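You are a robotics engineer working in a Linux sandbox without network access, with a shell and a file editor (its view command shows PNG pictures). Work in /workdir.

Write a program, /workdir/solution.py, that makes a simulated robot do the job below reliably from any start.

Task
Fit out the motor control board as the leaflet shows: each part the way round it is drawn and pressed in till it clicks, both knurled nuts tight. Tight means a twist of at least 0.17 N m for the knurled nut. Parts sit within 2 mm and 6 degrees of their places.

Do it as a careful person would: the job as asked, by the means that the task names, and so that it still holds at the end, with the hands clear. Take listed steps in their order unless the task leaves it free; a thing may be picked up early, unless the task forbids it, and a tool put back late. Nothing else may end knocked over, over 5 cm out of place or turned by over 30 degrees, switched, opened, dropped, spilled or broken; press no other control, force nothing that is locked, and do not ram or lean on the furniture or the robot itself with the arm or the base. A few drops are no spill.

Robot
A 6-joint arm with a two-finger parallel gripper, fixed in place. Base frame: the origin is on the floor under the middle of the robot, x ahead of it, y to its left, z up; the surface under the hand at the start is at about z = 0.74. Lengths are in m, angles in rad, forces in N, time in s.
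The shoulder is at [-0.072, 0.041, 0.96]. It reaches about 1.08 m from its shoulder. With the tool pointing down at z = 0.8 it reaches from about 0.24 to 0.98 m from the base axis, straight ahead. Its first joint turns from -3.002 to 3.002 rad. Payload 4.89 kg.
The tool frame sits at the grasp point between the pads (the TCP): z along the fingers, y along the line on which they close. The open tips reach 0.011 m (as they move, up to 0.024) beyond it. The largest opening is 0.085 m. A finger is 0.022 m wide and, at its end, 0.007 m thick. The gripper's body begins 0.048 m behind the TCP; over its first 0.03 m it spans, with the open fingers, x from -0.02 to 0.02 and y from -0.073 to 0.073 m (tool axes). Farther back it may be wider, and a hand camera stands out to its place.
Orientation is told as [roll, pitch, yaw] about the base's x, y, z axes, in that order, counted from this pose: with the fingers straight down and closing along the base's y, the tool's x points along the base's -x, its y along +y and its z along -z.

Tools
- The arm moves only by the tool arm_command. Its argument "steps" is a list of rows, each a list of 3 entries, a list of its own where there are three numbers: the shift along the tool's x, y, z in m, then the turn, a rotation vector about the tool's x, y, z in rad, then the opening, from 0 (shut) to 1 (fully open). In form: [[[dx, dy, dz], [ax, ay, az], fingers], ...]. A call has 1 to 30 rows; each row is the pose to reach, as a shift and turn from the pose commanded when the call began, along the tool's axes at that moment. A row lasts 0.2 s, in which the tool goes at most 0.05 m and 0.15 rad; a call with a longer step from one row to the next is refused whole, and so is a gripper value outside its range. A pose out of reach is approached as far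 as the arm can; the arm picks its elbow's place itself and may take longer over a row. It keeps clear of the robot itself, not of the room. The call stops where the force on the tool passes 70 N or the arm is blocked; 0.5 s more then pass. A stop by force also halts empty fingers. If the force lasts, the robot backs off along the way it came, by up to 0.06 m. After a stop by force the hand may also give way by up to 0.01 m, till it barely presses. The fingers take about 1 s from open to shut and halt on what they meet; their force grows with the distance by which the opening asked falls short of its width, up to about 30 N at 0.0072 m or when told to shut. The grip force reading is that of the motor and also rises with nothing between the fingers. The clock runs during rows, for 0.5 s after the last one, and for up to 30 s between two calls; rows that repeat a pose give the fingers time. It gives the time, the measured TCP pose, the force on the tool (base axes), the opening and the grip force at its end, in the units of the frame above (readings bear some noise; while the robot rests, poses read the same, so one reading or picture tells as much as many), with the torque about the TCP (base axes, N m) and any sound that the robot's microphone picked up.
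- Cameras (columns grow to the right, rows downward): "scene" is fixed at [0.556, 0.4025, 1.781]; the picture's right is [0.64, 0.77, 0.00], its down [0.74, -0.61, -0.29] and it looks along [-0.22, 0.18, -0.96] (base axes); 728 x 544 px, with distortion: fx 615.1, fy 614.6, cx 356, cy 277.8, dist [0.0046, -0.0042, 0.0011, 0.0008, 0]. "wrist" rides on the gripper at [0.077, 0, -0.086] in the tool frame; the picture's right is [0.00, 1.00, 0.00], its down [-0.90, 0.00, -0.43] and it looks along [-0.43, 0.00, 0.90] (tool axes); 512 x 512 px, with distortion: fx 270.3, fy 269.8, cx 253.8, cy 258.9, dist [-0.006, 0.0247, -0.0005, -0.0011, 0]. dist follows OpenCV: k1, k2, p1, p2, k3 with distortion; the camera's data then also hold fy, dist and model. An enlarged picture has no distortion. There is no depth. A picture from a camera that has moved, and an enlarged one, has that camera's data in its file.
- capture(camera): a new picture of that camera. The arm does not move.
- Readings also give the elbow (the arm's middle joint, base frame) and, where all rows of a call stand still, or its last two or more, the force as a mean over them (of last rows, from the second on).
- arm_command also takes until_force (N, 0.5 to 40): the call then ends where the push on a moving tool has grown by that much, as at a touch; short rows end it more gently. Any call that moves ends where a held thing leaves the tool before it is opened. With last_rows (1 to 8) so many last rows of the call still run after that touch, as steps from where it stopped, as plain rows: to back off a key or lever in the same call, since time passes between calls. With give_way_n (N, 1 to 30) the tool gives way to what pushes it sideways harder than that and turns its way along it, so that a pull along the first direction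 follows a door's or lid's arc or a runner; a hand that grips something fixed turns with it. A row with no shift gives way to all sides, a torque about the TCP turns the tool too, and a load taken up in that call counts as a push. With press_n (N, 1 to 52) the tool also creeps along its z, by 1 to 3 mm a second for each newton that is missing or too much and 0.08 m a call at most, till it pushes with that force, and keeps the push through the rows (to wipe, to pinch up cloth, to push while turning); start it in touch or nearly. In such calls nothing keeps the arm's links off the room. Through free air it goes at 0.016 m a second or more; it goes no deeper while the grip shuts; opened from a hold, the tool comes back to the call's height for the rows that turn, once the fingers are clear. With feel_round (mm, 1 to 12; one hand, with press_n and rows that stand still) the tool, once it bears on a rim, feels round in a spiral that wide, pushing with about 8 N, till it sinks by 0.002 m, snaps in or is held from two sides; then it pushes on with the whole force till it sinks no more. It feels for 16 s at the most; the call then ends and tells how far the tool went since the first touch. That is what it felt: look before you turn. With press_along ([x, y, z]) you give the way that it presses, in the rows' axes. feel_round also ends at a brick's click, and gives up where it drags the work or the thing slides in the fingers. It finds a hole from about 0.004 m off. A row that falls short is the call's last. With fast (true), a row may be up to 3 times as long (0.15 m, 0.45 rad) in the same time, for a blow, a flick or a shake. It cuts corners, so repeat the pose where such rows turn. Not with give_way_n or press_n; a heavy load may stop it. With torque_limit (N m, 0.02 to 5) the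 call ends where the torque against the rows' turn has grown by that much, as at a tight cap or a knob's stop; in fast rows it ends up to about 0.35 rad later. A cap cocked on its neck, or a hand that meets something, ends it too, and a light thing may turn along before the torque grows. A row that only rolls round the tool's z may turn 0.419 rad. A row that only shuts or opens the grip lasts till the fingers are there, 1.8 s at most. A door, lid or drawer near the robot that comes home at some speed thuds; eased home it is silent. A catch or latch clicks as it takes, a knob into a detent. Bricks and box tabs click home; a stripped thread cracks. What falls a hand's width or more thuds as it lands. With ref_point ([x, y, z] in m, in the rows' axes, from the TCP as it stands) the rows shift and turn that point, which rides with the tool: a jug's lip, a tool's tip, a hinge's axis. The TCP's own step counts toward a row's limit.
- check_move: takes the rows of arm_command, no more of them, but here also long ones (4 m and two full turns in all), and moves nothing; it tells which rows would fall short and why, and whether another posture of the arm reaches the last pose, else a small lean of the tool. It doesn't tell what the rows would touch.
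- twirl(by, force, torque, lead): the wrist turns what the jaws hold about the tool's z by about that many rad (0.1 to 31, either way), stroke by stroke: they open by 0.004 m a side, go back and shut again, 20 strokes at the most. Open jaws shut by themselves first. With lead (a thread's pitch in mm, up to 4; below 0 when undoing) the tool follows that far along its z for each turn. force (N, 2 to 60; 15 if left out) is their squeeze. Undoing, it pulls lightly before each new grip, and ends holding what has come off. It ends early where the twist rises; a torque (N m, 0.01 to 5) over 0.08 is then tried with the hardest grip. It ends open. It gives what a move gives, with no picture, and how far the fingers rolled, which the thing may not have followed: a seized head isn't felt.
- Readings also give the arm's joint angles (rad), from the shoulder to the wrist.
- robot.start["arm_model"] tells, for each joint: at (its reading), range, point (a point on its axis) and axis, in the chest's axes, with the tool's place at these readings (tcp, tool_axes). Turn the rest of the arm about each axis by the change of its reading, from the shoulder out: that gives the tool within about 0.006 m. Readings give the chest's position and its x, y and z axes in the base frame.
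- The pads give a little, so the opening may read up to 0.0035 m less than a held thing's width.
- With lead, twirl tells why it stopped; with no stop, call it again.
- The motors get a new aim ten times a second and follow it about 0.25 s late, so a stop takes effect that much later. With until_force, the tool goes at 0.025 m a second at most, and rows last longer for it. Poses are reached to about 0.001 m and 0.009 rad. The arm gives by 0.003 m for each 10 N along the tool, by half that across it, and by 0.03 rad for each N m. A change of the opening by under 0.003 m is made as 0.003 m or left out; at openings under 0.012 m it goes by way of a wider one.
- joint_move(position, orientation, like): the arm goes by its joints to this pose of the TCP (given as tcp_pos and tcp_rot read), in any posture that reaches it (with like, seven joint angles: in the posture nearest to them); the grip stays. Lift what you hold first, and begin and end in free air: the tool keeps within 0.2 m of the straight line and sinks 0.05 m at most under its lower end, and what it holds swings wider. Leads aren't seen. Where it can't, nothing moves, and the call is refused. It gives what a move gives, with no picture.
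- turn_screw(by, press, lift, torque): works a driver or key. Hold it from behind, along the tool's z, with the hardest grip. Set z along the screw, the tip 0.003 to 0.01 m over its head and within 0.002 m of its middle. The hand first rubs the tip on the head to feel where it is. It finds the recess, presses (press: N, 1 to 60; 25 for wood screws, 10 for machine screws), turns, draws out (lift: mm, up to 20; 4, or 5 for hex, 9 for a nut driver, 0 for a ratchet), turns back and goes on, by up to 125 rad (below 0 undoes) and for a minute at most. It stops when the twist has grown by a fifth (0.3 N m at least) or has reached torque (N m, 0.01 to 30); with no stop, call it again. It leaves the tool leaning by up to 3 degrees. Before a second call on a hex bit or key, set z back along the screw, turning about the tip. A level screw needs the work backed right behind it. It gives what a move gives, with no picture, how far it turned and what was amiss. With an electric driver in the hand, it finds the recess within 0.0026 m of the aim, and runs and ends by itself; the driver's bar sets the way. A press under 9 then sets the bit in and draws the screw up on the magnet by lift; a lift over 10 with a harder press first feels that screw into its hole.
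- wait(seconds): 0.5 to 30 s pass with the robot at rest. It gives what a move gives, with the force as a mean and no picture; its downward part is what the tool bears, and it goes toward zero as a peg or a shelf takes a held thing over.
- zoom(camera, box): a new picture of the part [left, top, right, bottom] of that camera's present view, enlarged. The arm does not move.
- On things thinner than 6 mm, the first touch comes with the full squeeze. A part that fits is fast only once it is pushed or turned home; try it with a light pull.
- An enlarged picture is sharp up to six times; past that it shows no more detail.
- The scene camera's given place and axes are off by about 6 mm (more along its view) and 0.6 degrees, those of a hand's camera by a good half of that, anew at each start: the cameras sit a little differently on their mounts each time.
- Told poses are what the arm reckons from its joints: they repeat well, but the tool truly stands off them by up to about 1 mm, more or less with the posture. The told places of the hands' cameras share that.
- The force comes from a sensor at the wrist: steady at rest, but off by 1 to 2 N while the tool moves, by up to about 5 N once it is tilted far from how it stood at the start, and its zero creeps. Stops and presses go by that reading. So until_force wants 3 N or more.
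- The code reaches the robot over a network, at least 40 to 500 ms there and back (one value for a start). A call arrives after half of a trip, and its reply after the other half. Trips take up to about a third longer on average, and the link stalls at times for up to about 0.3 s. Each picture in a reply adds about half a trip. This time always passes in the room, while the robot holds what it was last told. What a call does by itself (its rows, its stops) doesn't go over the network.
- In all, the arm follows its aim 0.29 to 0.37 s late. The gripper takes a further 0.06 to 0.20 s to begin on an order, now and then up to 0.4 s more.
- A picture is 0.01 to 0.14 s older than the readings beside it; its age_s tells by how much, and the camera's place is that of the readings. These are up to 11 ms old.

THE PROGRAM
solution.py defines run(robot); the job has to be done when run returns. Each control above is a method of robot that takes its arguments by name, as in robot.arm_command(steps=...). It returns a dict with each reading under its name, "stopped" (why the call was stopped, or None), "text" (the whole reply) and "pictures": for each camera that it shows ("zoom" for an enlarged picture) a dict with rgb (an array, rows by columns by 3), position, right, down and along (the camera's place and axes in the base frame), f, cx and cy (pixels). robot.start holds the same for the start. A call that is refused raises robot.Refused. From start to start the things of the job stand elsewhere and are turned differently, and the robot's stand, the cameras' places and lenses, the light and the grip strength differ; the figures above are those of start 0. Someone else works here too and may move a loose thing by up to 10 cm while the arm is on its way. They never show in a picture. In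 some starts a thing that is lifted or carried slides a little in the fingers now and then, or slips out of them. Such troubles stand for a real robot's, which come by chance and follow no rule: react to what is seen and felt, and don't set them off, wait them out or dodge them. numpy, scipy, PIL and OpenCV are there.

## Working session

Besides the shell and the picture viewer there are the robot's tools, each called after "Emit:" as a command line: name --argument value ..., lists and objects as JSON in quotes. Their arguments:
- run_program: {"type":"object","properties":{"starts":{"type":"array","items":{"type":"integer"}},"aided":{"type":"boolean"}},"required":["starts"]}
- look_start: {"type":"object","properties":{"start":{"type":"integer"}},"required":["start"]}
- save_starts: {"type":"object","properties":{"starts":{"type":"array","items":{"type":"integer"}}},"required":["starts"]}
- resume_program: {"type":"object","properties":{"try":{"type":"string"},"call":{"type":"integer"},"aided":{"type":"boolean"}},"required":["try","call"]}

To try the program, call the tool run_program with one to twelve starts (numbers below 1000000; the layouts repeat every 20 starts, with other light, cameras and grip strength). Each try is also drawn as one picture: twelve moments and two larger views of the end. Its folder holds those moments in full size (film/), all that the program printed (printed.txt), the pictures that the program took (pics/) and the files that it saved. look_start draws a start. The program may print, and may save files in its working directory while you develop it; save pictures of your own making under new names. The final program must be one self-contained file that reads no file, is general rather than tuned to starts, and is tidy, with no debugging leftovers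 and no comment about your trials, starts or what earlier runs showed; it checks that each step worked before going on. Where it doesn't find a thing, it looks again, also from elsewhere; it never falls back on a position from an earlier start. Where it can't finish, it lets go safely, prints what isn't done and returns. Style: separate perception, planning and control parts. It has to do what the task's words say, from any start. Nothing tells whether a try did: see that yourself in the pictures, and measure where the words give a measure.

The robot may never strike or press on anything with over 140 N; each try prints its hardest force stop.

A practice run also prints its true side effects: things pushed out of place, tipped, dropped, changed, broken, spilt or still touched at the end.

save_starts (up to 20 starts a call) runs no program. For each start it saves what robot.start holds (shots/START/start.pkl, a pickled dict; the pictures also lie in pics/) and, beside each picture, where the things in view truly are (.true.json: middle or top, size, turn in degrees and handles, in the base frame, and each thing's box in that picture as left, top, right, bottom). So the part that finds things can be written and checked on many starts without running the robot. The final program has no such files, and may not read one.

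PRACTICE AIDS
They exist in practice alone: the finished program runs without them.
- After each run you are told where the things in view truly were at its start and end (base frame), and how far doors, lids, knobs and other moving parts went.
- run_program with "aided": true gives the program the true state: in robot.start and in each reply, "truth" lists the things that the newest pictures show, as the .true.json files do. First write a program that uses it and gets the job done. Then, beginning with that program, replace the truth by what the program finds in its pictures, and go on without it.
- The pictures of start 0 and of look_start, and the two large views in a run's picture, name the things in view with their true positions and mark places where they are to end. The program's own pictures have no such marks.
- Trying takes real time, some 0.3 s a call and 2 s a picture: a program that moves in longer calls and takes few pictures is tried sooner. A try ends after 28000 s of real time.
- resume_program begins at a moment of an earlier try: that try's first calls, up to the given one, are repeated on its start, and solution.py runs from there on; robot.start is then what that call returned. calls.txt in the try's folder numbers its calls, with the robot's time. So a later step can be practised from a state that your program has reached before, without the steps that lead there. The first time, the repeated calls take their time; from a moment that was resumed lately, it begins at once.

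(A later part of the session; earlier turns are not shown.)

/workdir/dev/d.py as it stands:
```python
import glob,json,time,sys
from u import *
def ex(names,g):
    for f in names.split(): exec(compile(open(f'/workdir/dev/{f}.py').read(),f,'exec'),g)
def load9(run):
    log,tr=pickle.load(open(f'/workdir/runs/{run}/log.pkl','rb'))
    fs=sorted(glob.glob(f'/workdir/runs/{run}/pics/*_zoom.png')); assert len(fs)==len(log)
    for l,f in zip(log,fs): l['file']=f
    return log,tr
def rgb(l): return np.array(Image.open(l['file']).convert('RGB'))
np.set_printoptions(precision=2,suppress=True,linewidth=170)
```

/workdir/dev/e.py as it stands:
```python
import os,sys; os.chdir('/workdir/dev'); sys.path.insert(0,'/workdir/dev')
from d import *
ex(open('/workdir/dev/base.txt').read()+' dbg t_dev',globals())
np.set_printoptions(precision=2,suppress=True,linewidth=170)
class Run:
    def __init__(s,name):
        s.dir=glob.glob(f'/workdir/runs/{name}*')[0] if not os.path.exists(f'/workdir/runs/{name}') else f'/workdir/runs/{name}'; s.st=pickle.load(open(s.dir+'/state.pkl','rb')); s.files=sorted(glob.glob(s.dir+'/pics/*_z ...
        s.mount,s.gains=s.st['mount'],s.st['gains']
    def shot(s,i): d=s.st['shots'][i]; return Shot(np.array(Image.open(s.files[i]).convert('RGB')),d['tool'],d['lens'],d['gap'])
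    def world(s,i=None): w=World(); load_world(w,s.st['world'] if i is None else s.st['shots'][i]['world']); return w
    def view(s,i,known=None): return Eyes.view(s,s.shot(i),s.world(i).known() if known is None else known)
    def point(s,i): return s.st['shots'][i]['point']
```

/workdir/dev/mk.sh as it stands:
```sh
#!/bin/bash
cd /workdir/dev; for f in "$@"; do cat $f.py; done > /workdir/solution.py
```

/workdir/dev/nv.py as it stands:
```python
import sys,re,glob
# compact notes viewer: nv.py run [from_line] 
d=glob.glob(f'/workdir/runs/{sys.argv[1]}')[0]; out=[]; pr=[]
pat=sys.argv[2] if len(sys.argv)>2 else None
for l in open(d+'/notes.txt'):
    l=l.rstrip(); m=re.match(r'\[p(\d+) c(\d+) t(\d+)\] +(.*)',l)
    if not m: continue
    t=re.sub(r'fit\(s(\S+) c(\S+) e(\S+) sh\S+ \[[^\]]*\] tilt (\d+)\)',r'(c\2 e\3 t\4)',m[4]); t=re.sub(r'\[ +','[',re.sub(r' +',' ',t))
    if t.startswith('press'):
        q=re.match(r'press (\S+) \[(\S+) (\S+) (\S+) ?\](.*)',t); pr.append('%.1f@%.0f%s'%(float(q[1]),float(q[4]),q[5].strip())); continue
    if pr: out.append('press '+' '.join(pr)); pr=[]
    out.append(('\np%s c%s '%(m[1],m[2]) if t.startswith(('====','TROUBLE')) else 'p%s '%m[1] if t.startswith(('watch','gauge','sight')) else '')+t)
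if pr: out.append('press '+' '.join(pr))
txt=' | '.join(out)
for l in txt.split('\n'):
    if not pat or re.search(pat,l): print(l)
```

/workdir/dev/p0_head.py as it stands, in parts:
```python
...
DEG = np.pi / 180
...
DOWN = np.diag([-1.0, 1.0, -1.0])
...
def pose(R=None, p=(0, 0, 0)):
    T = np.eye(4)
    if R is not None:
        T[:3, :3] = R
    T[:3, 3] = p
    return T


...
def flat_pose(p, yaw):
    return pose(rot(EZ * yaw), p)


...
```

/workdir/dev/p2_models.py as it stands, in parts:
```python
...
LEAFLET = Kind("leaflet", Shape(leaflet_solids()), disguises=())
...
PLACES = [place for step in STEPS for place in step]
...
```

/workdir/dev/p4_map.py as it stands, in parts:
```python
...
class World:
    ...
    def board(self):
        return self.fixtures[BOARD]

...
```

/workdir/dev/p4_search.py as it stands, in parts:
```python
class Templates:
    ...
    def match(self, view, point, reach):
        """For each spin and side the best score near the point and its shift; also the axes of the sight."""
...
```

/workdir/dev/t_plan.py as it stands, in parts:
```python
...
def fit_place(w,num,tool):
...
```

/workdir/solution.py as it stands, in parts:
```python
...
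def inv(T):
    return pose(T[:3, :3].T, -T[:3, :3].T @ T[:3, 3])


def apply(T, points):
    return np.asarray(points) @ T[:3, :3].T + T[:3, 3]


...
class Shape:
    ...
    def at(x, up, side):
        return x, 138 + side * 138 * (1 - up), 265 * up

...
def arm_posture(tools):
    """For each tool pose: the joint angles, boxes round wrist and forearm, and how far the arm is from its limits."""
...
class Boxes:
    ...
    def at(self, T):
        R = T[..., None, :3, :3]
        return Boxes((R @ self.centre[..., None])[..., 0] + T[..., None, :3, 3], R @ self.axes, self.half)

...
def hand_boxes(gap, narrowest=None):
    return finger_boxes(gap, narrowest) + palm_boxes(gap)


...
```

```bash
cd /workdir/dev; sed -i 's/^SEAT, SHOULDER, POST_TOP = .*/&\nWALL = 212.0/' p2_models.py; sed -n 66,80p p2_models.py; cat > t_plan2.py <<'E'
import sys; A=sys.argv[1:]; sys.argv=sys.argv[:1]
exec(open('/workdir/dev/t_plan.py').read())
import re
for n in A:
    r=Run(n); first=next(int(re.match(r'\[p(\d+)',l)[1]) for l in open(r.dir+'/notes.txt') if '====' in l)
    w=r.world(first); w.spots=r.st['spots']; tool=pose(DOWN,[.5,.3,1.]); out=[]; T0=time.time(); N=0
    if n.endswith('35'): w.fixtures[LEAFLET].T=w.board.T@flat_pose([.1781,.03187,0],-93.3*DEG)
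    for num in range(len(PLACES)):
        l,k,tool=fit_place(w,num,tool); out.append(l); N+=k
    print(n,'%d moves %.0fs'%(N,time.time()-T0),' '.join(l for l in out if 'NO' in l or 'RELOC' in l or 'SLOW' in l or (l[:4] in ('yell','blue','red:'))),flush=True)
E
(OMP_NUM_THREADS=1 timeout 560 python3 t_plan2.py 021_start38 021_start35 021_start31 021_start20 021_start22 021_start23 021_start25 021_start29 021_start32 021_start33 021_start36 021_start39 > /tmp/a.txt 2>&1 &  OMP_NUM_THREADS=1 timeout 560 python3 t_plan.py 1 4 6 7 8 10 14 17 > /tmp/b.txt 2>&1; wait); cut -c1-330 /tmp/a.txt /tmp/b.txt
```

```text
def nut_solids():
    solids = [tube(circle(0, 0, d, 24), circle(0, 0, 7.5, 24), *z, MIRROR) for d, z in ((24.1, (4, 14)), (13.4, (0, 4)))]
    return [Solid([(q, m if np.ptp(q[:, 2]) else SILVER, bevel) for q, m, bevel in s.faces], s.bounds) for s in solids]


PCB_TOP, SOCKET_HEIGHT, MAT_TOP, HOLDER_TOP = 14.0, 8.7, 8.0, 16.4
SEAT, SHOULDER, POST_TOP = PCB_TOP + SOCKET_HEIGHT, PCB_TOP + 32.2, PCB_TOP + 50
WALL = 212.0
COLUMNS = (-68, -36, -4, 28)
POSTS = ((-90, 6), (50, 6))
FUSE_PADS = ((YELLOW, -8), (SKY, 19), (RED, 46))
FUSE_HOLDERS, RADIO_HOLDER = ((-79.5, -68), (-22, -68), (35.5, -68)), (55, 67)

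021_start38 34 moves 24s yell:[2>2 c2.6][52>-35 c5.9] blue:[-32>55H c6.7][-0>0 c1.1] red:[0>0 RELOC c9.3][46>-40H c8.4][0>0 c1.0]
021_start35 33 moves 25s yell:[44>-25 c5.5] blue:[-3>-3 c2.7][52>-35 c5.8] red:[47>-40 c5.9 to^250 carry^250]
021_start31 31 moves 26s yell:[52>-35 c5.7] blue:[-28>60H c5.9][0>0 c1.1] red:[44>44 RELOC c11.1 to^159 carry^168][-28>60H c6.0][-0>0 c1.1]
021_start20 32 moves 21s yell:[52>-35 c5.9] blue:[2>2 c2.2][-32>55H c6.2][0>0 c1.0] red:[-32>55H c6.2][-0>0 c1.0]
021_start22 35 moves 54s moto:[46>-4 RELOC-TIP c2.7 T30][57>-35 c2.4][-0>0 c0.5] yell:[47>-40 c6.6] blue:[2>2 c2.4][-32>55H c6.2][0>0 c1.1] red:[2>2 c2.4][-32>55H c6.2][0>0 c1.1]
021_start23 35 moves 27s moto:[-2>-2 RELOC c3.6][-48>55 c4.2][-0>-0 c0.5] yell:[52>-35 c6.0] blue:[-32>55H c6.2 carry^170][-0>0 c1.1] red:[-32>55H c6.6][0>0 c1.1]
021_start25 35 moves 46s moto:[-11>-11 RELOC c3.7][-48>55 c4.2][-0>-0 c0.5] yell:[52>-35 c6.0] blue:[40>-10 RELOC-TIP c2.7 T19][57>-30 c6.7] red:[-42>-42 c8.2][-32>55H c6.2][-0>0 c1.0]
021_start29 29 moves 24s yell:[!!57>-30 c7.3] blue:[-32>55H c6.2][0>0 c1.1] red:[44>44 RELOC c9.5 to^170 carry^250][-32>55H c6.5][-0>0 c1.1]
021_start32 34 moves 25s moto:[12>12 RELOC c1.9][-43>60 c4.4][-0>-0 c0.5] yell:[47>-40 c6.0] blue:[-32>55H c6.2][0>0 c1.1] red:[4>3 c3.1][-32>55H c6.2][-0>0 c1.1]
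021_start33 34 moves 65s moto:[-21>29 RELOC-TIP c2.4 T41][57>-35 c2.4][-0>-0 c0.5] yell:[52>-35 c5.9] blue:[2>2 c2.6][57>-30 c5.9] red:[2>2 c3.4][-27>60H c5.9][0>0 c1.0]
021_start36 33 moves 41s yell:[-33>-33 RELOC c8.0][57>-55 c7.6] blue:[-40>10 RELOC-TIP c2.3 T15][-32>55H c6.2][-0>0 c1.0] red:[-32>55H c6.2][-0>0 c1.0]
021_start39 32 moves 21s yell:[-3>-28 c3.5][52>-35 c6.0] blue:[-32>55H c6.2][-0>0 c1.1] red:[!!2>2 c4.6][-32>55H c6.2][-0>0 c1.1]
1 30 moves 17s radi:[-0>0 c0.3] yell:[-28>-28 c4.3 to^170 carry^170][-32>55 c6.4] blue:[52>-35H c8.1][-0>0 c1.0] red:[52>-35H c8.1][-0>0 c1.0]
4 31 moves 20s radi:[10>10 c1.4] yell:[52>-35 c5.9] blue:[-28>-2 c3.0][52>-35 c5.8] red:[52>-35 c5.8]
6 35 moves 25s moto:[-0>-0 RELOC c1.3][50>-32 c2.7][53>-45 c3.6][-0>-0 c0.5] radi:[-0>0 c0.3] yell:[47>-40 c5.7] blue:[11>11 RELOC c7.9][-31>55H c6.1][-0>0 c1.0] red:[-32>55H c6.2][-0>0 c1.0]
7 33 moves 24s radi:[0>0 c0.3] yell:[47>-40 c5.6] blue:[-32>55H c5.9][0>0 c1.1] red:[-32>55H c6.2][0>0 c1.1]
8 31 moves 27s radi:[-0>0 c0.3] yell:[!!55>55 RELOC c13.1][62>-25 c6.1] blue:[51>-35 c5.7] red:[51>-35 c5.7]
10 36 moves 25s radi:[0>0 c0.3] yell:[48>-40 c5.6] blue:[-2>-2 c2.6][-32>55H c6.2][-0>0 c1.0] red:[2>2 c2.4][-32>55H c6.2][-0>0 c1.0]
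14 34 moves 26s radi:[0>0 c0.3] yell:[22>22 RELOC c8.0][57>-30 c6.1] blue:[-33>55H c6.2][-0>0 c1.0] red:[!52>53 c6.3 carry^170][-32>55H c6.2][0>0 c1.0]
17 35 moves 31s radi:[-0>0 c0.3] yell:[47>-40 c5.6] blue:[-32>55H c6.2][-0>0 c1.1] red:[-44>-44 RELOC c9.8][-32>55H c6.2][0>0 c1.1]
```

```bash
cd /workdir/dev; cat > /tmp/x.py <<'E'
exec(open('/workdir/dev/e.py').read())
names=[os.path.basename(d) for d in sorted(glob.glob('/workdir/runs/021_*'))]
for n in names:
    r=Run(n); w=r.world(30); L=w.fixtures[LEAFLET]; sh=r.st['shots']
    def far(i):
        T=sh[i]['tool']; b=hand_boxes(.085).at(T[None])+arm_posture(T[None])[1]
        c=apply(inv(L.T),b.centre[0]); e=(np.abs(L.T[:3,:3].T@b.axes[0])@b.half[...,None])[...,0]
        return (c+e)[:,1].max()
    k=next(k for k in range(40) if sh[k]['radius']<0.2)
    print(n,k,'survey %.3f'%max(far(i) for i in range(k)),'all %.3f'%max(far(i) for i in range(min(len(sh),230))))
E
OMP_NUM_THREADS=1 python3 /tmp/x.py; ./mk.sh $(cat base.txt) pb_run dbg xf; python3 -c "import ast;ast.parse(open('/workdir/solution.py').read())"; python3 -m pyflakes /workdir/solution.py 2>&1 | head
```

```text
021_start20 21 survey 0.063 all 0.090
021_start22 9 survey 0.096 all 0.206
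021_start23 9 survey 0.088 all 0.184
021_start25 8 survey 0.047 all 0.099
021_start29 10 survey 0.058 all 0.134
021_start31 8 survey 0.077 all 0.133
021_start32 9 survey 0.030 all 0.109
021_start33 9 survey 0.051 all 0.131
021_start35 8 survey 0.017 all 0.115
021_start36 8 survey -0.035 all 0.087
021_start38 10 survey 0.081 all 0.179
021_start39 9 survey 0.014 all 0.103
python3.13: No module named pyflakes
```

Emit:
run_program --starts '[41,44,46,47,48,50,54,57,55,58,42,49]'

```text
start 41: the program ran to its end; ended at 2259 s after 983 calls; force stops 0; side effects: none; picture: runs/022_start41/film.png
truly, at the start (base frame, m): control board chassis middle [0.638, 0.335, 0.771], turned -90.0 degrees; fan bridge middle [0.577, 0.022, 0.756], turned -25.0 degrees; motor driver middle [0.503, 0.659, 0.751], turned -104.0 degrees; terminal block middle [0.547, 0.519, 0.754], turned -101.0 degrees; motor driver middle [0.579, 0.702, 0.754], turned -10.0 degrees; terminal block middle [0.69, 0.556, 0.754], turned -84.0 degrees; motor driver middle [0.61, 0.467, 0.756], turned -66.0 degrees; terminal block middle [0.65, 0.634, 0.754], turned 7.0 degrees; motor driver middle [0.547, 0.591, 0.756], turned -151.0 degrees; terminal block middle [0.44, 0.441, 0.746], turned 54.0 degrees; flat fuse middle [0.617, -0.108, 0.742], turned -97.0 degrees; flat fuse middle [0.529, 0.345, 0.742], turned -101.0 degrees; flat fuse middle [0.836, 0.072, 0.742], turned 127.0 degrees; relay middle [0.51, 0.192, 0.753], turned -29.0 degrees; processor card middle [0.716, 0.626, 0.761], turned -90.0 degrees; radio card middle [0.715, 0.525, 0.768], turned -90.0 degrees
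truly, at the end (base frame, m): control board chassis middle [0.638, 0.335, 0.771], turned -90.0 degrees; fan bridge middle [0.643, 0.355, 0.794], turned 90.0 degrees; motor driver middle [0.644, 0.307, 0.767], turned -90.0 degrees; terminal block middle [0.682, 0.339, 0.769], turned -90.0 degrees; motor driver middle [0.644, 0.403, 0.767], turned -90.0 degrees; terminal block middle [0.682, 0.371, 0.769], turned -90.0 degrees; motor driver middle [0.644, 0.339, 0.767], turned -90.0 degrees; terminal block middle [0.682, 0.307, 0.769], turned -90.0 degrees; motor driver middle [0.644, 0.371, 0.767], turned -90.0 degrees; terminal block middle [0.682, 0.403, 0.769], turned -90.0 degrees; flat fuse middle [0.684, 0.257, 0.766], turned 90.0 degrees; flat fuse middle [0.657, 0.257, 0.766], turned -90.0 degrees; flat fuse middle [0.63, 0.257, 0.766], turned 90.0 degrees; relay middle [0.597, 0.263, 0.771], turned -90.0 degrees; processor card middle [0.6, 0.391, 0.768], turned -90.0 degrees; radio card middle [0.599, 0.327, 0.775], turned -91.0 degrees
All parts are home and both nuts are tight.
pics 241 real 3278 cpu 162

start 44: the program ran to its end; ended at 2460 s after 1062 calls; force stops 0; side effects: none; picture: runs/022_start44/film.png
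truly, at the start (base frame, m): control board chassis middle [0.749, 0.274, 0.771], turned 4.0 degrees; fan bridge middle [0.834, -0.084, 0.755], turned -150.0 degrees; motor driver middle [0.647, 0.635, 0.751], turned -30.0 degrees; terminal block middle [0.618, 0.394, 0.746], turned -124.0 degrees; motor driver middle [0.635, 0.562, 0.751], turned -66.0 degrees; terminal block middle [0.783, 0.583, 0.754], turned 145.0 degrees; motor driver middle [0.704, 0.376, 0.748], turned 83.0 degrees; terminal block middle [0.832, 0.544, 0.754], turned -32.0 degrees; motor driver middle [0.706, 0.519, 0.756], turned 109.0 degrees; terminal block middle [0.829, 0.432, 0.754], turned 8.0 degrees; flat fuse middle [0.653, 0.075, 0.742], turned 68.0 degrees; flat fuse middle [0.683, 0.122, 0.746], turned -90.0 degrees; flat fuse middle [0.718, -0.056, 0.75], turned 75.0 degrees; relay middle [0.861, 0.107, 0.761], turned 54.0 degrees; processor card middle [0.866, 0.576, 0.761], turned -90.0 degrees; radio card middle [0.865, 0.475, 0.768], turned -90.0 degrees
truly, at the end (base frame, m): control board chassis middle [0.749, 0.274, 0.771], turned 4.0 degrees; fan bridge middle [0.728, 0.279, 0.794], turned 4.0 degrees; motor driver middle [0.745, 0.28, 0.767], turned 4.0 degrees; terminal block middle [0.71, 0.315, 0.769], turned 5.0 degrees; motor driver middle [0.777, 0.282, 0.767], turned 4.0 degrees; terminal block middle [0.774, 0.32, 0.769], turned 4.0 degrees; motor driver middle [0.681, 0.275, 0.767], turned 4.0 degrees; terminal block middle [0.742, 0.318, 0.769], turned 4.0 degrees; motor driver middle [0.713, 0.277, 0.767], turned 4.0 degrees; terminal block middle [0.678, 0.313, 0.769], turned 5.0 degrees; flat fuse middle [0.823, 0.326, 0.766], turned 4.0 degrees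; flat fuse middle [0.825, 0.299, 0.766], turned 4.0 degrees; flat fuse middle [0.828, 0.272, 0.766], turned -176.0 degrees; relay middle [0.824, 0.239, 0.771], turned 4.0 degrees; processor card middle [0.696, 0.232, 0.768], turned 4.0 degrees; radio card middle [0.76, 0.236, 0.775], turned 4.0 degrees
All parts are home and both nuts are tight.
pics 250 real 3582 cpu 163

start 46: the program ran to its end; ended at 2642 s after 1044 calls; force stops 0; side effects: none; picture: runs/022_start46/film.png
truly, at the start (base frame, m): control board chassis middle [0.638, 0.435, 0.771], turned -90.0 degrees; fan bridge middle [0.757, 0.121, 0.758], turned -31.0 degrees; motor driver middle [0.512, 0.743, 0.751], turned 86.0 degrees; terminal block middle [0.518, 0.688, 0.75], turned 121.0 degrees; motor driver middle [0.494, 0.701, 0.751], turned -8.0 degrees; terminal block middle [0.686, 0.678, 0.754], turned 65.0 degrees; motor driver middle [0.516, 0.438, 0.751], turned -97.0 degrees; terminal block middle [0.638, 0.632, 0.754], turned -120.0 degrees; motor driver middle [0.57, 0.685, 0.756], turned -131.0 degrees; terminal block middle [0.717, 0.574, 0.754], turned 122.0 degrees; flat fuse middle [0.489, 0.112, 0.742], turned 113.0 degrees; flat fuse middle [0.525, 0.268, 0.742], turned 171.0 degrees; flat fuse middle [0.56, 0.237, 0.75], turned -160.0 degrees; relay middle [0.534, 0.329, 0.753], turned -65.0 degrees; processor card middle [0.522, 0.522, 0.749], turned 52.0 degrees; radio card middle [0.715, 0.625, 0.768], turned -90.0 degrees
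truly, at the end (base frame, m): control board chassis middle [0.637, 0.435, 0.771], turned -90.0 degrees; fan bridge middle [0.643, 0.455, 0.794], turned 90.0 degrees; motor driver middle [0.644, 0.503, 0.767], turned -90.0 degrees; terminal block middle [0.682, 0.503, 0.769], turned -91.0 degrees; motor driver middle [0.643, 0.407, 0.767], turned -90.0 degrees; terminal block middle [0.681, 0.407, 0.769], turned -90.0 degrees; motor driver middle [0.643, 0.439, 0.767], turned -90.0 degrees; terminal block middle [0.681, 0.471, 0.769], turned -90.0 degrees; motor driver middle [0.643, 0.471, 0.767], turned -90.0 degrees; terminal block middle [0.681, 0.439, 0.769], turned -90.0 degrees; flat fuse middle [0.683, 0.357, 0.766], turned -90.0 degrees; flat fuse middle [0.656, 0.357, 0.766], turned -90.0 degrees; flat fuse middle [0.629, 0.357, 0.766], turned 90.0 degrees; relay middle [0.597, 0.363, 0.772], turned -90.0 degrees; processor card middle [0.599, 0.491, 0.767], turned -90.0 degrees; radio card middle [0.598, 0.427, 0.775], turned -90.0 degrees
All parts are home and both nuts are tight.
pics 255 real 3649 cpu 178

start 47: the simulator could not run this start; take another

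start 48: the program ran to its end; ended at 2387 s after 976 calls; force stops 0; side effects: none; picture: runs/022_start48/film.png
truly, at the start (base frame, m): control board chassis middle [0.651, 0.297, 0.771], turned 53.0 degrees; fan bridge middle [0.901, 0.18, 0.763], turned -45.0 degrees; motor driver middle [0.413, 0.427, 0.756], turned -141.0 degrees; terminal block middle [0.465, 0.392, 0.754], turned -134.0 degrees; motor driver middle [0.331, 0.436, 0.748], turned -32.0 degrees; terminal block middle [0.487, 0.469, 0.754], turned -147.0 degrees; motor driver middle [0.465, 0.289, 0.751], turned -38.0 degrees; terminal block middle [0.561, 0.466, 0.754], turned 78.0 degrees; motor driver middle [0.621, 0.443, 0.756], turned 51.0 degrees; terminal block middle [0.422, 0.319, 0.746], turned 86.0 degrees; flat fuse middle [0.907, -0.057, 0.742], turned -129.0 degrees; flat fuse middle [0.682, 0.095, 0.742], turned 139.0 degrees; flat fuse middle [0.981, 0.261, 0.742], turned 59.0 degrees; relay middle [0.714, 0.19, 0.753], turned -37.0 degrees; processor card middle [0.472, 0.579, 0.756], turned 34.0 degrees; radio card middle [0.591, 0.488, 0.768], turned -44.0 degrees
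truly, at the end (base frame, m): control board chassis middle [0.65, 0.297, 0.771], turned 53.0 degrees; fan bridge middle [0.634, 0.284, 0.794], turned -127.0 degrees; motor driver middle [0.643, 0.297, 0.767], turned 53.0 degrees; terminal block middle [0.632, 0.346, 0.769], turned 53.0 degrees; motor driver middle [0.605, 0.246, 0.767], turned 53.0 degrees; terminal block middle [0.594, 0.294, 0.769], turned 54.0 degrees; motor driver middle [0.662, 0.323, 0.767], turned 53.0 degrees; terminal block middle [0.613, 0.32, 0.769], turned 54.0 degrees; motor driver middle [0.624, 0.272, 0.767], turned 53.0 degrees; terminal block middle [0.574, 0.269, 0.769], turned 54.0 degrees; flat fuse middle [0.66, 0.387, 0.766], turned 53.0 degrees; flat fuse middle [0.682, 0.371, 0.766], turned 53.0 degrees; flat fuse middle [0.703, 0.355, 0.766], turned -127.0 degrees; relay middle [0.726, 0.331, 0.771], turned 53.0 degrees; processor card middle [0.647, 0.229, 0.767], turned 53.0 degrees; radio card middle [0.687, 0.28, 0.775], turned 53.0 degrees
All parts are home and both nuts are tight.
pics 228 real 3350 cpu 159

start 50: the program ran to its end; ended at 2782 s after 1114 calls; force stops 0; side effects: none; picture: runs/022_start50/film.png
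truly, at the start (base frame, m): control board chassis middle [0.315, 0.688, 0.771], turned 0.0 degrees; fan bridge middle [0.722, 0.775, 0.756], turned 22.0 degrees; motor driver middle [0.012, 0.629, 0.756], turned -119.0 degrees; terminal block middle [0.161, 0.591, 0.754], turned 41.0 degrees; motor driver middle [0.033, 0.547, 0.751], turned -43.0 degrees; terminal block middle [0.056, 0.688, 0.754], turned -165.0 degrees; motor driver middle [0.14, 0.534, 0.751], turned -23.0 degrees; terminal block middle [0.091, 0.731, 0.754], turned -147.0 degrees; motor driver middle [0.136, 0.67, 0.756], turned 159.0 degrees; terminal block middle [0.46, 0.546, 0.746], turned 156.0 degrees; flat fuse middle [0.607, 0.614, 0.75], turned 173.0 degrees; flat fuse middle [0.41, 0.571, 0.742], turned -162.0 degrees; flat fuse middle [0.512, 0.798, 0.75], turned -11.0 degrees; relay middle [0.356, 0.579, 0.753], turned -50.0 degrees; processor card middle [-0.015, 0.744, 0.756], turned -10.0 degrees; radio card middle [0.125, 0.765, 0.768], turned 0.0 degrees
truly, at the end (base frame, m): control board chassis middle [0.315, 0.688, 0.771], turned 0.0 degrees; fan bridge middle [0.295, 0.693, 0.794], turned 0.0 degrees; motor driver middle [0.279, 0.694, 0.767], turned 0.0 degrees; terminal block middle [0.247, 0.732, 0.769], turned 0.0 degrees; motor driver middle [0.343, 0.694, 0.767], turned 0.0 degrees; terminal block middle [0.343, 0.732, 0.769], turned 0.0 degrees; motor driver middle [0.311, 0.694, 0.767], turned 0.0 degrees; terminal block middle [0.311, 0.732, 0.769], turned 0.0 degrees; motor driver middle [0.248, 0.694, 0.767], turned 0.0 degrees; terminal block middle [0.279, 0.732, 0.769], turned 0.0 degrees; flat fuse middle [0.393, 0.734, 0.766], turned 0.0 degrees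; flat fuse middle [0.393, 0.707, 0.766], turned 0.0 degrees; flat fuse middle [0.393, 0.68, 0.766], turned 180.0 degrees; relay middle [0.388, 0.646, 0.771], turned 0.0 degrees; processor card middle [0.259, 0.65, 0.767], turned 0.0 degrees; radio card middle [0.323, 0.649, 0.775], turned 0.0 degrees
All parts are home and both nuts are tight.
pics 271 real 3854 cpu 169

start 54: the program ran to its end; ended at 2437 s after 1058 calls; force stops 0; side effects: none; picture: runs/022_start54/film.png
truly, at the start (base frame, m): control board chassis middle [0.315, 0.688, 0.771], turned 0.0 degrees; fan bridge middle [0.7, 0.706, 0.752], turned -85.0 degrees; motor driver middle [-0.068, 0.61, 0.751], turned -92.0 degrees; terminal block middle [0.196, 0.533, 0.746], turned -136.0 degrees; motor driver middle [0.01, 0.523, 0.751], turned -9.0 degrees; terminal block middle [0.066, 0.716, 0.754], turned 88.0 degrees; motor driver middle [-0.034, 0.72, 0.756], turned 155.0 degrees; terminal block middle [0.098, 0.702, 0.762], turned 90.0 degrees; motor driver middle [0.084, 0.557, 0.751], turned 116.0 degrees; terminal block middle [0.16, 0.749, 0.754], turned -174.0 degrees; flat fuse middle [0.579, 0.877, 0.742], turned -178.0 degrees; flat fuse middle [0.466, 0.536, 0.742], turned -17.0 degrees; flat fuse middle [0.641, 0.801, 0.75], turned -102.0 degrees; relay middle [0.309, 0.559, 0.753], turned 168.0 degrees; processor card middle [0.025, 0.766, 0.761], turned 0.0 degrees; radio card middle [0.125, 0.765, 0.768], turned 0.0 degrees
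truly, at the end (base frame, m): control board chassis middle [0.315, 0.688, 0.771], turned 0.0 degrees; fan bridge middle [0.295, 0.694, 0.794], turned 0.0 degrees; motor driver middle [0.343, 0.694, 0.767], turned 0.0 degrees; terminal block middle [0.279, 0.732, 0.769], turned 0.0 degrees; motor driver middle [0.279, 0.694, 0.767], turned 0.0 degrees; terminal block middle [0.311, 0.732, 0.769], turned 0.0 degrees; motor driver middle [0.247, 0.694, 0.767], turned 0.0 degrees; terminal block middle [0.247, 0.732, 0.769], turned 0.0 degrees; motor driver middle [0.311, 0.694, 0.767], turned 0.0 degrees; terminal block middle [0.343, 0.732, 0.769], turned 0.0 degrees; flat fuse middle [0.393, 0.734, 0.766], turned -180.0 degrees; flat fuse middle [0.393, 0.707, 0.766], turned 0.0 degrees; flat fuse middle [0.393, 0.68, 0.766], turned -180.0 degrees; relay middle [0.387, 0.647, 0.771], turned 0.0 degrees; processor card middle [0.259, 0.65, 0.767], turned 0.0 degrees; radio card middle [0.323, 0.649, 0.775], turned 0.0 degrees
All parts are home and both nuts are tight.
pics 243 real 3703 cpu 166

start 57: the program ran to its end; ended at 2495 s after 1131 calls; force stops 0; side effects: none; picture: runs/022_start57/film.png
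truly, at the start (base frame, m): control board chassis middle [0.709, 0.334, 0.771], turned -45.0 degrees; fan bridge middle [0.936, 0.21, 0.763], turned -46.0 degrees; motor driver middle [0.417, 0.439, 0.751], turned 96.0 degrees; terminal block middle [0.494, 0.302, 0.746], turned 87.0 degrees; motor driver middle [0.362, 0.474, 0.751], turned -35.0 degrees; terminal block middle [0.547, 0.504, 0.754], turned -52.0 degrees; motor driver middle [0.539, 0.307, 0.751], turned -78.0 degrees; terminal block middle [0.571, 0.53, 0.754], turned -93.0 degrees; motor driver middle [0.616, 0.482, 0.756], turned 159.0 degrees; terminal block middle [0.44, 0.401, 0.746], turned 115.0 degrees; flat fuse middle [1.016, 0.279, 0.742], turned -81.0 degrees; flat fuse middle [0.594, 0.101, 0.742], turned 120.0 degrees; flat fuse middle [0.874, 0.03, 0.75], turned 21.0 degrees; relay middle [0.687, 0.212, 0.753], turned -38.0 degrees; processor card middle [0.587, 0.445, 0.756], turned 74.0 degrees; radio card middle [0.629, 0.523, 0.768], turned -45.0 degrees
truly, at the end (base frame, m): control board chassis middle [0.709, 0.334, 0.771], turned -45.0 degrees; fan bridge middle [0.699, 0.353, 0.794], turned 135.0 degrees; motor driver middle [0.733, 0.319, 0.767], turned -45.0 degrees; terminal block middle [0.692, 0.413, 0.769], turned -44.0 degrees; motor driver middle [0.71, 0.341, 0.767], turned -45.0 degrees; terminal block middle [0.737, 0.368, 0.769], turned -45.0 degrees; motor driver middle [0.688, 0.364, 0.767], turned -45.0 degrees; terminal block middle [0.76, 0.346, 0.769], turned -45.0 degrees; motor driver middle [0.665, 0.387, 0.767], turned -45.0 degrees; terminal block middle [0.715, 0.391, 0.769], turned -45.0 degrees; flat fuse middle [0.797, 0.311, 0.766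], turned -45.0 degrees; flat fuse middle [0.778, 0.292, 0.766], turned 135.0 degrees; flat fuse middle [0.759, 0.273, 0.766], turned 135.0 degrees; relay middle [0.732, 0.254, 0.771], turned -45.0 degrees; processor card middle [0.642, 0.347, 0.768], turned -45.0 degrees; radio card middle [0.688, 0.301, 0.776], turned -46.0 degrees
All parts are home and both nuts are tight.
pics 272 real 3631 cpu 202

start 55: the program ran to its end; ended at 2187 s after 979 calls; force stops 0; side effects: none; picture: runs/022_start55/film.png
truly, at the start (base frame, m): control board chassis middle [0.679, 0.319, 0.771], turned 48.0 degrees; fan bridge middle [0.846, -0.025, 0.753], turned -178.0 degrees; motor driver middle [0.361, 0.456, 0.751], turned -78.0 degrees; terminal block middle [0.479, 0.277, 0.746], turned 99.0 degrees; motor driver middle [0.402, 0.485, 0.751], turned -21.0 degrees; terminal block middle [0.583, 0.537, 0.754], turned 127.0 degrees; motor driver middle [0.477, 0.447, 0.756], turned -165.0 degrees; terminal block middle [0.525, 0.518, 0.754], turned 152.0 degrees; motor driver middle [0.434, 0.428, 0.751], turned 149.0 degrees; terminal block middle [0.641, 0.464, 0.754], turned 23.0 degrees; flat fuse middle [1.056, 0.332, 0.742], turned -51.0 degrees; flat fuse middle [0.825, 0.214, 0.75], turned 88.0 degrees; flat fuse middle [0.764, 0.058, 0.746], turned 178.0 degrees; relay middle [0.693, 0.136, 0.755], turned -158.0 degrees; processor card middle [0.47, 0.536, 0.756], turned -142.0 degrees; radio card middle [0.629, 0.523, 0.768], turned -45.0 degrees
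truly, at the end (base frame, m): control board chassis middle [0.678, 0.319, 0.771], turned 48.0 degrees; fan bridge middle [0.66, 0.308, 0.794], turned 49.0 degrees; motor driver middle [0.65, 0.296, 0.767], turned 48.0 degrees; terminal block middle [0.6, 0.297, 0.769], turned 49.0 degrees; motor driver middle [0.692, 0.344, 0.767], turned 49.0 degrees; terminal block middle [0.664, 0.369, 0.769], turned 48.0 degrees; motor driver middle [0.629, 0.272, 0.767], turned 48.0 degrees; terminal block middle [0.643, 0.345, 0.769], turned 49.0 degrees; motor driver middle [0.671, 0.32, 0.767], turned 48.0 degrees; terminal block middle [0.622, 0.321, 0.769], turned 48.0 degrees; flat fuse middle [0.696, 0.408, 0.766], turned 48.0 degrees; flat fuse middle [0.716, 0.39, 0.766], turned 48.0 degrees; flat fuse middle [0.736, 0.372, 0.766], turned -132.0 degrees; relay middle [0.757, 0.345, 0.772], turned 48.0 degrees; processor card middle [0.669, 0.251, 0.768], turned 49.0 degrees; radio card middle [0.713, 0.299, 0.775], turned 49.0 degrees
All parts are home and both nuts are tight.
pics 236 real 3324 cpu 162

start 58: the simulator could not run this start; take another

start 42: the program ran to its end; ended at 2339 s after 1070 calls; force stops 0; side effects: none; picture: runs/022_start42/film.png
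truly, at the start (base frame, m): control board chassis middle [0.638, 0.335, 0.771], turned -90.0 degrees; fan bridge middle [0.777, 0.026, 0.757], turned -15.0 degrees; motor driver middle [0.572, 0.715, 0.75], turned 174.0 degrees; terminal block middle [0.523, 0.484, 0.749], turned 56.0 degrees; motor driver middle [0.507, 0.689, 0.748], turned -133.0 degrees; terminal block middle [0.616, 0.581, 0.754], turned -173.0 degrees; motor driver middle [0.547, 0.576, 0.756], turned 162.0 degrees; terminal block middle [0.699, 0.562, 0.754], turned -15.0 degrees; motor driver middle [0.517, 0.395, 0.751], turned -6.0 degrees; terminal block middle [0.47, 0.555, 0.746], turned -137.0 degrees; flat fuse middle [0.728, 0.197, 0.75], turned 109.0 degrees; flat fuse middle [0.654, 0.205, 0.75], turned 142.0 degrees; flat fuse middle [0.736, 0.125, 0.75], turned -118.0 degrees; relay middle [0.489, 0.215, 0.753], turned -6.0 degrees; processor card middle [0.686, 0.657, 0.756], turned -15.0 degrees; radio card middle [0.715, 0.525, 0.768], turned -90.0 degrees
truly, at the end (base frame, m): control board chassis middle [0.638, 0.335, 0.771], turned -90.0 degrees; fan bridge middle [0.644, 0.355, 0.794], turned -90.0 degrees; motor driver middle [0.644, 0.307, 0.767], turned -90.0 degrees; terminal block middle [0.682, 0.403, 0.769], turned -90.0 degrees; motor driver middle [0.644, 0.403, 0.767], turned -90.0 degrees; terminal block middle [0.682, 0.339, 0.769], turned -90.0 degrees; motor driver middle [0.644, 0.371, 0.767], turned -90.0 degrees; terminal block middle [0.682, 0.307, 0.769], turned -90.0 degrees; motor driver middle [0.644, 0.339, 0.767], turned -90.0 degrees; terminal block middle [0.682, 0.371, 0.769], turned -90.0 degrees; flat fuse middle [0.683, 0.257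, 0.766], turned -90.0 degrees; flat fuse middle [0.656, 0.257, 0.766], turned -90.0 degrees; flat fuse middle [0.629, 0.257, 0.766], turned 90.0 degrees; relay middle [0.596, 0.263, 0.772], turned -90.0 degrees; processor card middle [0.6, 0.392, 0.768], turned -91.0 degrees; radio card middle [0.599, 0.327, 0.775], turned -90.0 degrees
All parts are home and both nuts are tight.
pics 261 real 3625 cpu 235

start 49: the simulator could not run this start; take another
```

```bash
cd /workdir/dev; ls -d ../runs/022_*; for s in 47 58 49; do ls ../runs/022_start$s 2>&1 | tr '\n' ' '; tail -2 ../runs/022_start$s/notes.txt 2>&1 | cut -c1-200; done; for s in 41 42 44 46 48 50 54 55 57; do echo "-- $s"; python3 nv.py 022_start$s | sed -f short.sed | grep -B1 TROUBLE | grep -v '^--' | cut -c1-190; done
```

```text
../runs/022_start41
../runs/022_start42
../runs/022_start44
../runs/022_start46
../runs/022_start47
../runs/022_start48
../runs/022_start49
../runs/022_start50
../runs/022_start54
../runs/022_start55
../runs/022_start57
../runs/022_start58
notes.txt pics printed.txt solution.py texts.txt [p236 c990 t1788] sight fit(s-2.04 c-2.11 e0.08 sh1.13 [ 808.8 -465.6  743.7] tilt 5) [-5.  -2.7 -0.6] 1.30 1.71
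[p236 c992 t1790] TROUBLE the part does not lie as it did
notes.txt pics printed.txt solution.py texts.txt [p224 c919 t1838]   press 7.24 [-0.7  0.2  2.7] 
[p224 c920 t1839]   press 6.64 [-1.1  0.1  4.7] 
notes.txt pics printed.txt solution.py texts.txt [p237 c930 t1871] graze True [ 0.1 -0.4 -0.9]
[p237 c931 t1873] gripped 22.90 23.00 [-1.1 -1.3 -0.2]
-- 41
-- 42
p82 c211 ==== 1 motor driver lean 53 -45 left 0 False 12.00 22.00 9.58 | gripped 11.80 12.00 [-3.2 -3.1 1.7] | 
p85 c220 TROUBLE the part does not sit in the jaws as it should | down True -0.59 [0.1 0.5 0.8] | inspect [478.6 334.9 751.1] 3 motor driver (c2.23 e0.95 t0) | 
p182 c686 ==== 9 processor card lean 59 -45 left 0 False 12.00 22.00 10.05 | gripped 11.80 12.00 [-3.2 -3.1 1.8] | 
p185 c695 TROUBLE the part does not sit in the jaws as it should | down True -0.65 [0.4 0.4 -0.1] | inspect [478.6 334.9 751.1] 3 processor card (c1.83 e0.82 t0) | 
-- 44
p65 c143 ==== 0 motor driver lean -48 50 left 0 False 12.00 22.00 9.47 | gripped 12.00 12.00 [-0.5 0.3 1.1] | 
p69 c154 TROUBLE the part slipped from the fingers | inspect [574.7 216.1 755. ] 3 motor driver (c2.53 e0.95 t99) | 
p158 c607 ==== 7 terminal block lean 5 5 left 1 False 21.00 31.00 14.08 | gripped 21.20 21.00 [0.5 -0.3 0.2] | 
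p161 c616 TROUBLE the part slipped from the fingers | inspect [758.2 527.9 755. ] 3 terminal block (c2.77 e0.95 t90) | 
p207 c859 ==== 12 red fuse lean 52 -35 left -1 True 18.90 28.90 5.82 | graze True [1.3 -0.4 -1.5] | gripped 18.90 18.90 [1.1 0.6 1. ] | 
p210 c870 TROUBLE the part slipped from the fingers | inspect [691.8 52.2 755. ] 3 red fuse (c2.35 e0.94 t87) | 
-- 46
p192 c758 ==== 11 blue fuse lean 0 0 left 3 False 22.00 32.00 31.97 | graze True [0.9 -0.2 -0.9] | gripped 0.00 22.00 [-3. 1.3 6.7] | 
p194 c768 TROUBLE the jaws did not close on the part | inspect [523.6 268.1 741.5] 3 blue fuse (c2.69 e0.93 t87) | 
p197 c776 ==== 11 blue fuse lean -0 -0 left 3 False 20.00 30.00 31.13 | graze True [0.7 0.6 -1.5] | gripped 19.60 20.00 [-1.7 0.2 -0.4] | 
p199 c787 TROUBLE the part slipped from the fingers | inspect [482.1 368.1 755.1] 3 blue fuse (c2.70 e0.95 t87) | 
-- 48
-- 50
p95 c282 ==== 2 motor driver lean -35 47 left 1 False 20.30 30.30 14.68 | gripped 0.00 20.30 [-0.4 -1.7 -1. ] | 
p97 c290 TROUBLE the jaws did not close on the part | nothing at [33.7 547.3 751.1] | inspect [-18.2 523.4 755. ] 3 motor driver (c2.39 e0.87 t180) | 
p204 c800 ==== 11 blue fuse lean 0 0 left -1 True 5.70 15.70 1.06 | gripped 5.60 5.70 [0.8 1.3 1.7] | 
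p207 c809 TROUBLE the part slipped from the fingers | inspect [450.6 664.1 755. ] 3 blue fuse (c2.63 e0.94 t87) | 
-- 54
-- 55
p127 c448 ==== 5 terminal block lean -30 60 left 0 False 21.00 31.00 9.16 | gripped 0.00 21.00 [-1.4 -0.1 1.9] | 
p129 c456 TROUBLE the jaws did not close on the part | inspect [639.7 465. 753.8] 3 terminal block (c2.84 e0.96 t91) | 
-- 57
p116 c373 ==== 3 motor driver lean 35 -47 left 1 False 20.30 30.30 14.71 | 
p117 c378 TROUBLE the part does not lie as it did | nothing at [417.1 439.2 751. ] | inspect [337.2 483.3 754.9] 3 motor driver (c2.36 e0.86 t180) | 
p130 c417 ==== 3 motor driver lean 53 -45 left 0 False 12.00 22.00 9.58 | 
p131 c422 TROUBLE the part does not lie as it did | inspect [581.2 239.2 747.5] 3 motor driver (c2.55 e0.95 t98) | 
```

```bash
cd /workdir; ls; ls runs/002_start0/pics runs/003_start4/pics | head -60; ls shots 2>/dev/null | tr '\n' ' '; cat shots/0/pics/*scene*.true.json 2>/dev/null | head -c 1500; sed -n 1,66p dev/p2_models.py
```

```text
dev
pics
runs
shots
solution.py
start0
runs/002_start0/pics:
000_scene.json
000_scene.png
000_wrist.json
000_wrist.png
001_zoom.json
001_zoom.png
002_zoom.json
002_zoom.png
003_zoom.json
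003_zoom.png
004_zoom.json
004_zoom.png
005_zoom.json
005_zoom.png

runs/003_start4/pics:
000_scene.json
000_scene.png
000_wrist.json
000_wrist.png
0 1 10 11 12 13 14 15 16 17 18 19 2 3 4 5 6 7 8 9 {"time_s": 0.0, "things": [{"name": "control board chassis", "centre": [0.315, 0.688, 0.771], "size": [0.21, 0.14, 0.063], "yaw": 0.0, "tilt": 0, "foot_top_z": [0.74, 0.803], "box": [337, 184, 471, 316]}, {"name": "fan bridge", "centre": [0.622, 0.818, 0.755], "size": [0.156, 0.042, 0.016], "yaw": 108.0, "tilt": 5, "foot_top_z": [0.739, 0.771], "box": [557, 294, 604, 372]}, {"name": "motor driver", "centre": [-0.012, 0.608, 0.756], "size": [0.02, 0.016, 0.022], "yaw": 118.0, "tilt": 98, "foot_top_z": [0.746, 0.765], "box": [249, 138, 264, 152]}, {"name": "terminal block", "centre": [0.006, 0.682, 0.754], "size": [0.021, 0.013, 0.026], "yaw": -71.0, "tilt": 90, "foot_top_z": [0.748, 0.761], "box": [284, 121, 302, 137]}, {"name": "motor driver", "centre": [0.02, 0.601, 0.756], "size": [0.02, 0.016, 0.022], "yaw": -65.0, "tilt": 98, "foot_top_z": [0.746, 0.765], "box": [256, 154, 271, 168]}, {"name": "terminal block", "centre": [0.12, 0.651, 0.754], "size": [0.021, 0.013, 0.026], "yaw": -159.0, "tilt": 90, "foot_top_z": [0.748, 0.761], "box": [311, 172, 326, 190]}, {"name": "motor driver", "centre": [0.404, 0.581, 0.751], "size": [0.02, 0.016, 0.022], "yaw": 111.0, "tilt": 180, "foot_top_z": [0.74, 0.762], "box": [384, 315, 397, 330]}, {"name": "terminal block", "centre": [0.106, 0.725, 0.754], "size": [0.021, 0.013, 0.026], "yaw": -121.0, "tilt": 90, "foot_top_z": [0.748, 0.761], "box": [338, 145, 351, 160]}, {"name": "motor driver", "centre": [0.195, 0.572, 0.751], "size": [0.

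def unbounded(solid):
    return Solid(solid.faces)


def unseen(solid):
    return Solid([], solid.bounds)


def pin_row(count, span, y):
    pins = [unbounded(block(x, y, 0.64, 0.64, -6, 0, GOLD)) for x in np.linspace(-span / 2, span / 2, count)]
    return pins + [unseen(block(0, y, span + 0.64, 0.64, -6, 0, GOLD))]


def plug_in_card(count, rows, length, width, colour, sink_colour):
    """Two pin headers under a small circuit board that carries a heat sink."""
    solids = [block(0, 0, length, width, 2.5, 4.1, colour, 0.2), unseen(block(1.5, 0, 12, 12, 4.1, 15.9, sink_colour)),
              unbounded(block(1.5, 0, 12, 12, 4.1, 6.9, sink_colour))]
    solids += [unbounded(block(1.5, (i - 2) * 2.68, 12, 1.28, 6.9, 15.9, sink_colour)) for i in range(5)]
    for y in (-rows / 2, rows / 2):
        solids += [block(0, y, length, 2.5, 0, 2.5, BLACK)] + pin_row(count, length - 2.4, y)
    return solids


def driver_solids():
    return plug_in_card(8, 12.7, 20.25, 15.25, PURPLE, BLUE) + [block(-7.6, 0, 4.8, 8, 4.1, 8.45, WHITE, 0.4)]


def processor_solids():
    return plug_in_card(17, 15.2, 43.75, 17.9, NAVY, METAL) + [
        block(-17.9, 0, 9.7, 8.4, 4.1, 7.8, METAL, 0.7), block(15.4, 0, 4.9, 4.9, 4.1, 5.9, BLACK)]


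def terminal_solids():
    solids = [block(0, 0, 21, 12.9, 0, 15, GREEN, 0.5), block(0, 4.26, 20.9, 4.35, 15, 19, ORANGE, 0.5),
              block(0, 0, 18, 6.4, -5.75, 0, GREEN), block(0, 0, 18, 6.4, -7, -5.75, GREEN, taper=0.7)]
    return solids + [decal(circle((i - 1.5) * 5, -1.9, 3.5, 8), 15, METAL) for i in range(4)]


def radio_solids():
    return pin_row(8, 17.9, 0) + [block(0, 0, 21.9, 5.8, 0, 3, BLACK), block(0, 0, 21.9, 1.62, 3, 29.9, RED, 0.2),
                                  block(0, -2.6, 16, 3.58, 5.8, 21.9, METAL, 0.4)]


def relay_solids():
    blades = [block(x, y, 6.2, 0.8, -7.4, 0, GOLD) for x in (-5, 5) for y in (-8, 8)]
    return blades + [block(0, 0, 25.9, 25.8, 0, 23.8, BLACK, 0.8), decal(rectangle(0, -8.5, 22.3, 5.2), 23.8, WHITE)]


def fuse_solids(colour):
    blades = [block(x, 0, 5.3, 0.7, -6.5, 0, METAL) for x in (-4.6, 4.6)]
    return blades + [block(0, 0, 18.9, 4.5, 0, 11, colour, 0.4), block(0, 0, 18.9, 5.6, 11, 13, colour, 0.4)]


def bridge_solids():
    solids = [prism(rounded(0, 0, 41.4, 41.4, 3), 0, 4, ORANGE), prism(rounded(0, 0, 40.2, 40.2, 2.8), 4, 16, BLACK)]
    around = (np.arange(16) + 8.5) * np.pi / 8
    for side in (-1, 1):
        end = rounded(side * 70, 0, 16, 18, 7)
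        inboard = side * end[:, 0] < 70
        end[inboard] = rounded(side * 70, 0, 16, 18, 0.05)[inboard]
        hole = np.c_[side * 70 + 3.6 * np.cos(around), 3.6 * np.sin(around)]
        solids += [block(side * 41.35, 0, 41.3, 18, 0, 4, ORANGE), tube(end, hole, 0, 4, ORANGE)]
    return solids
```

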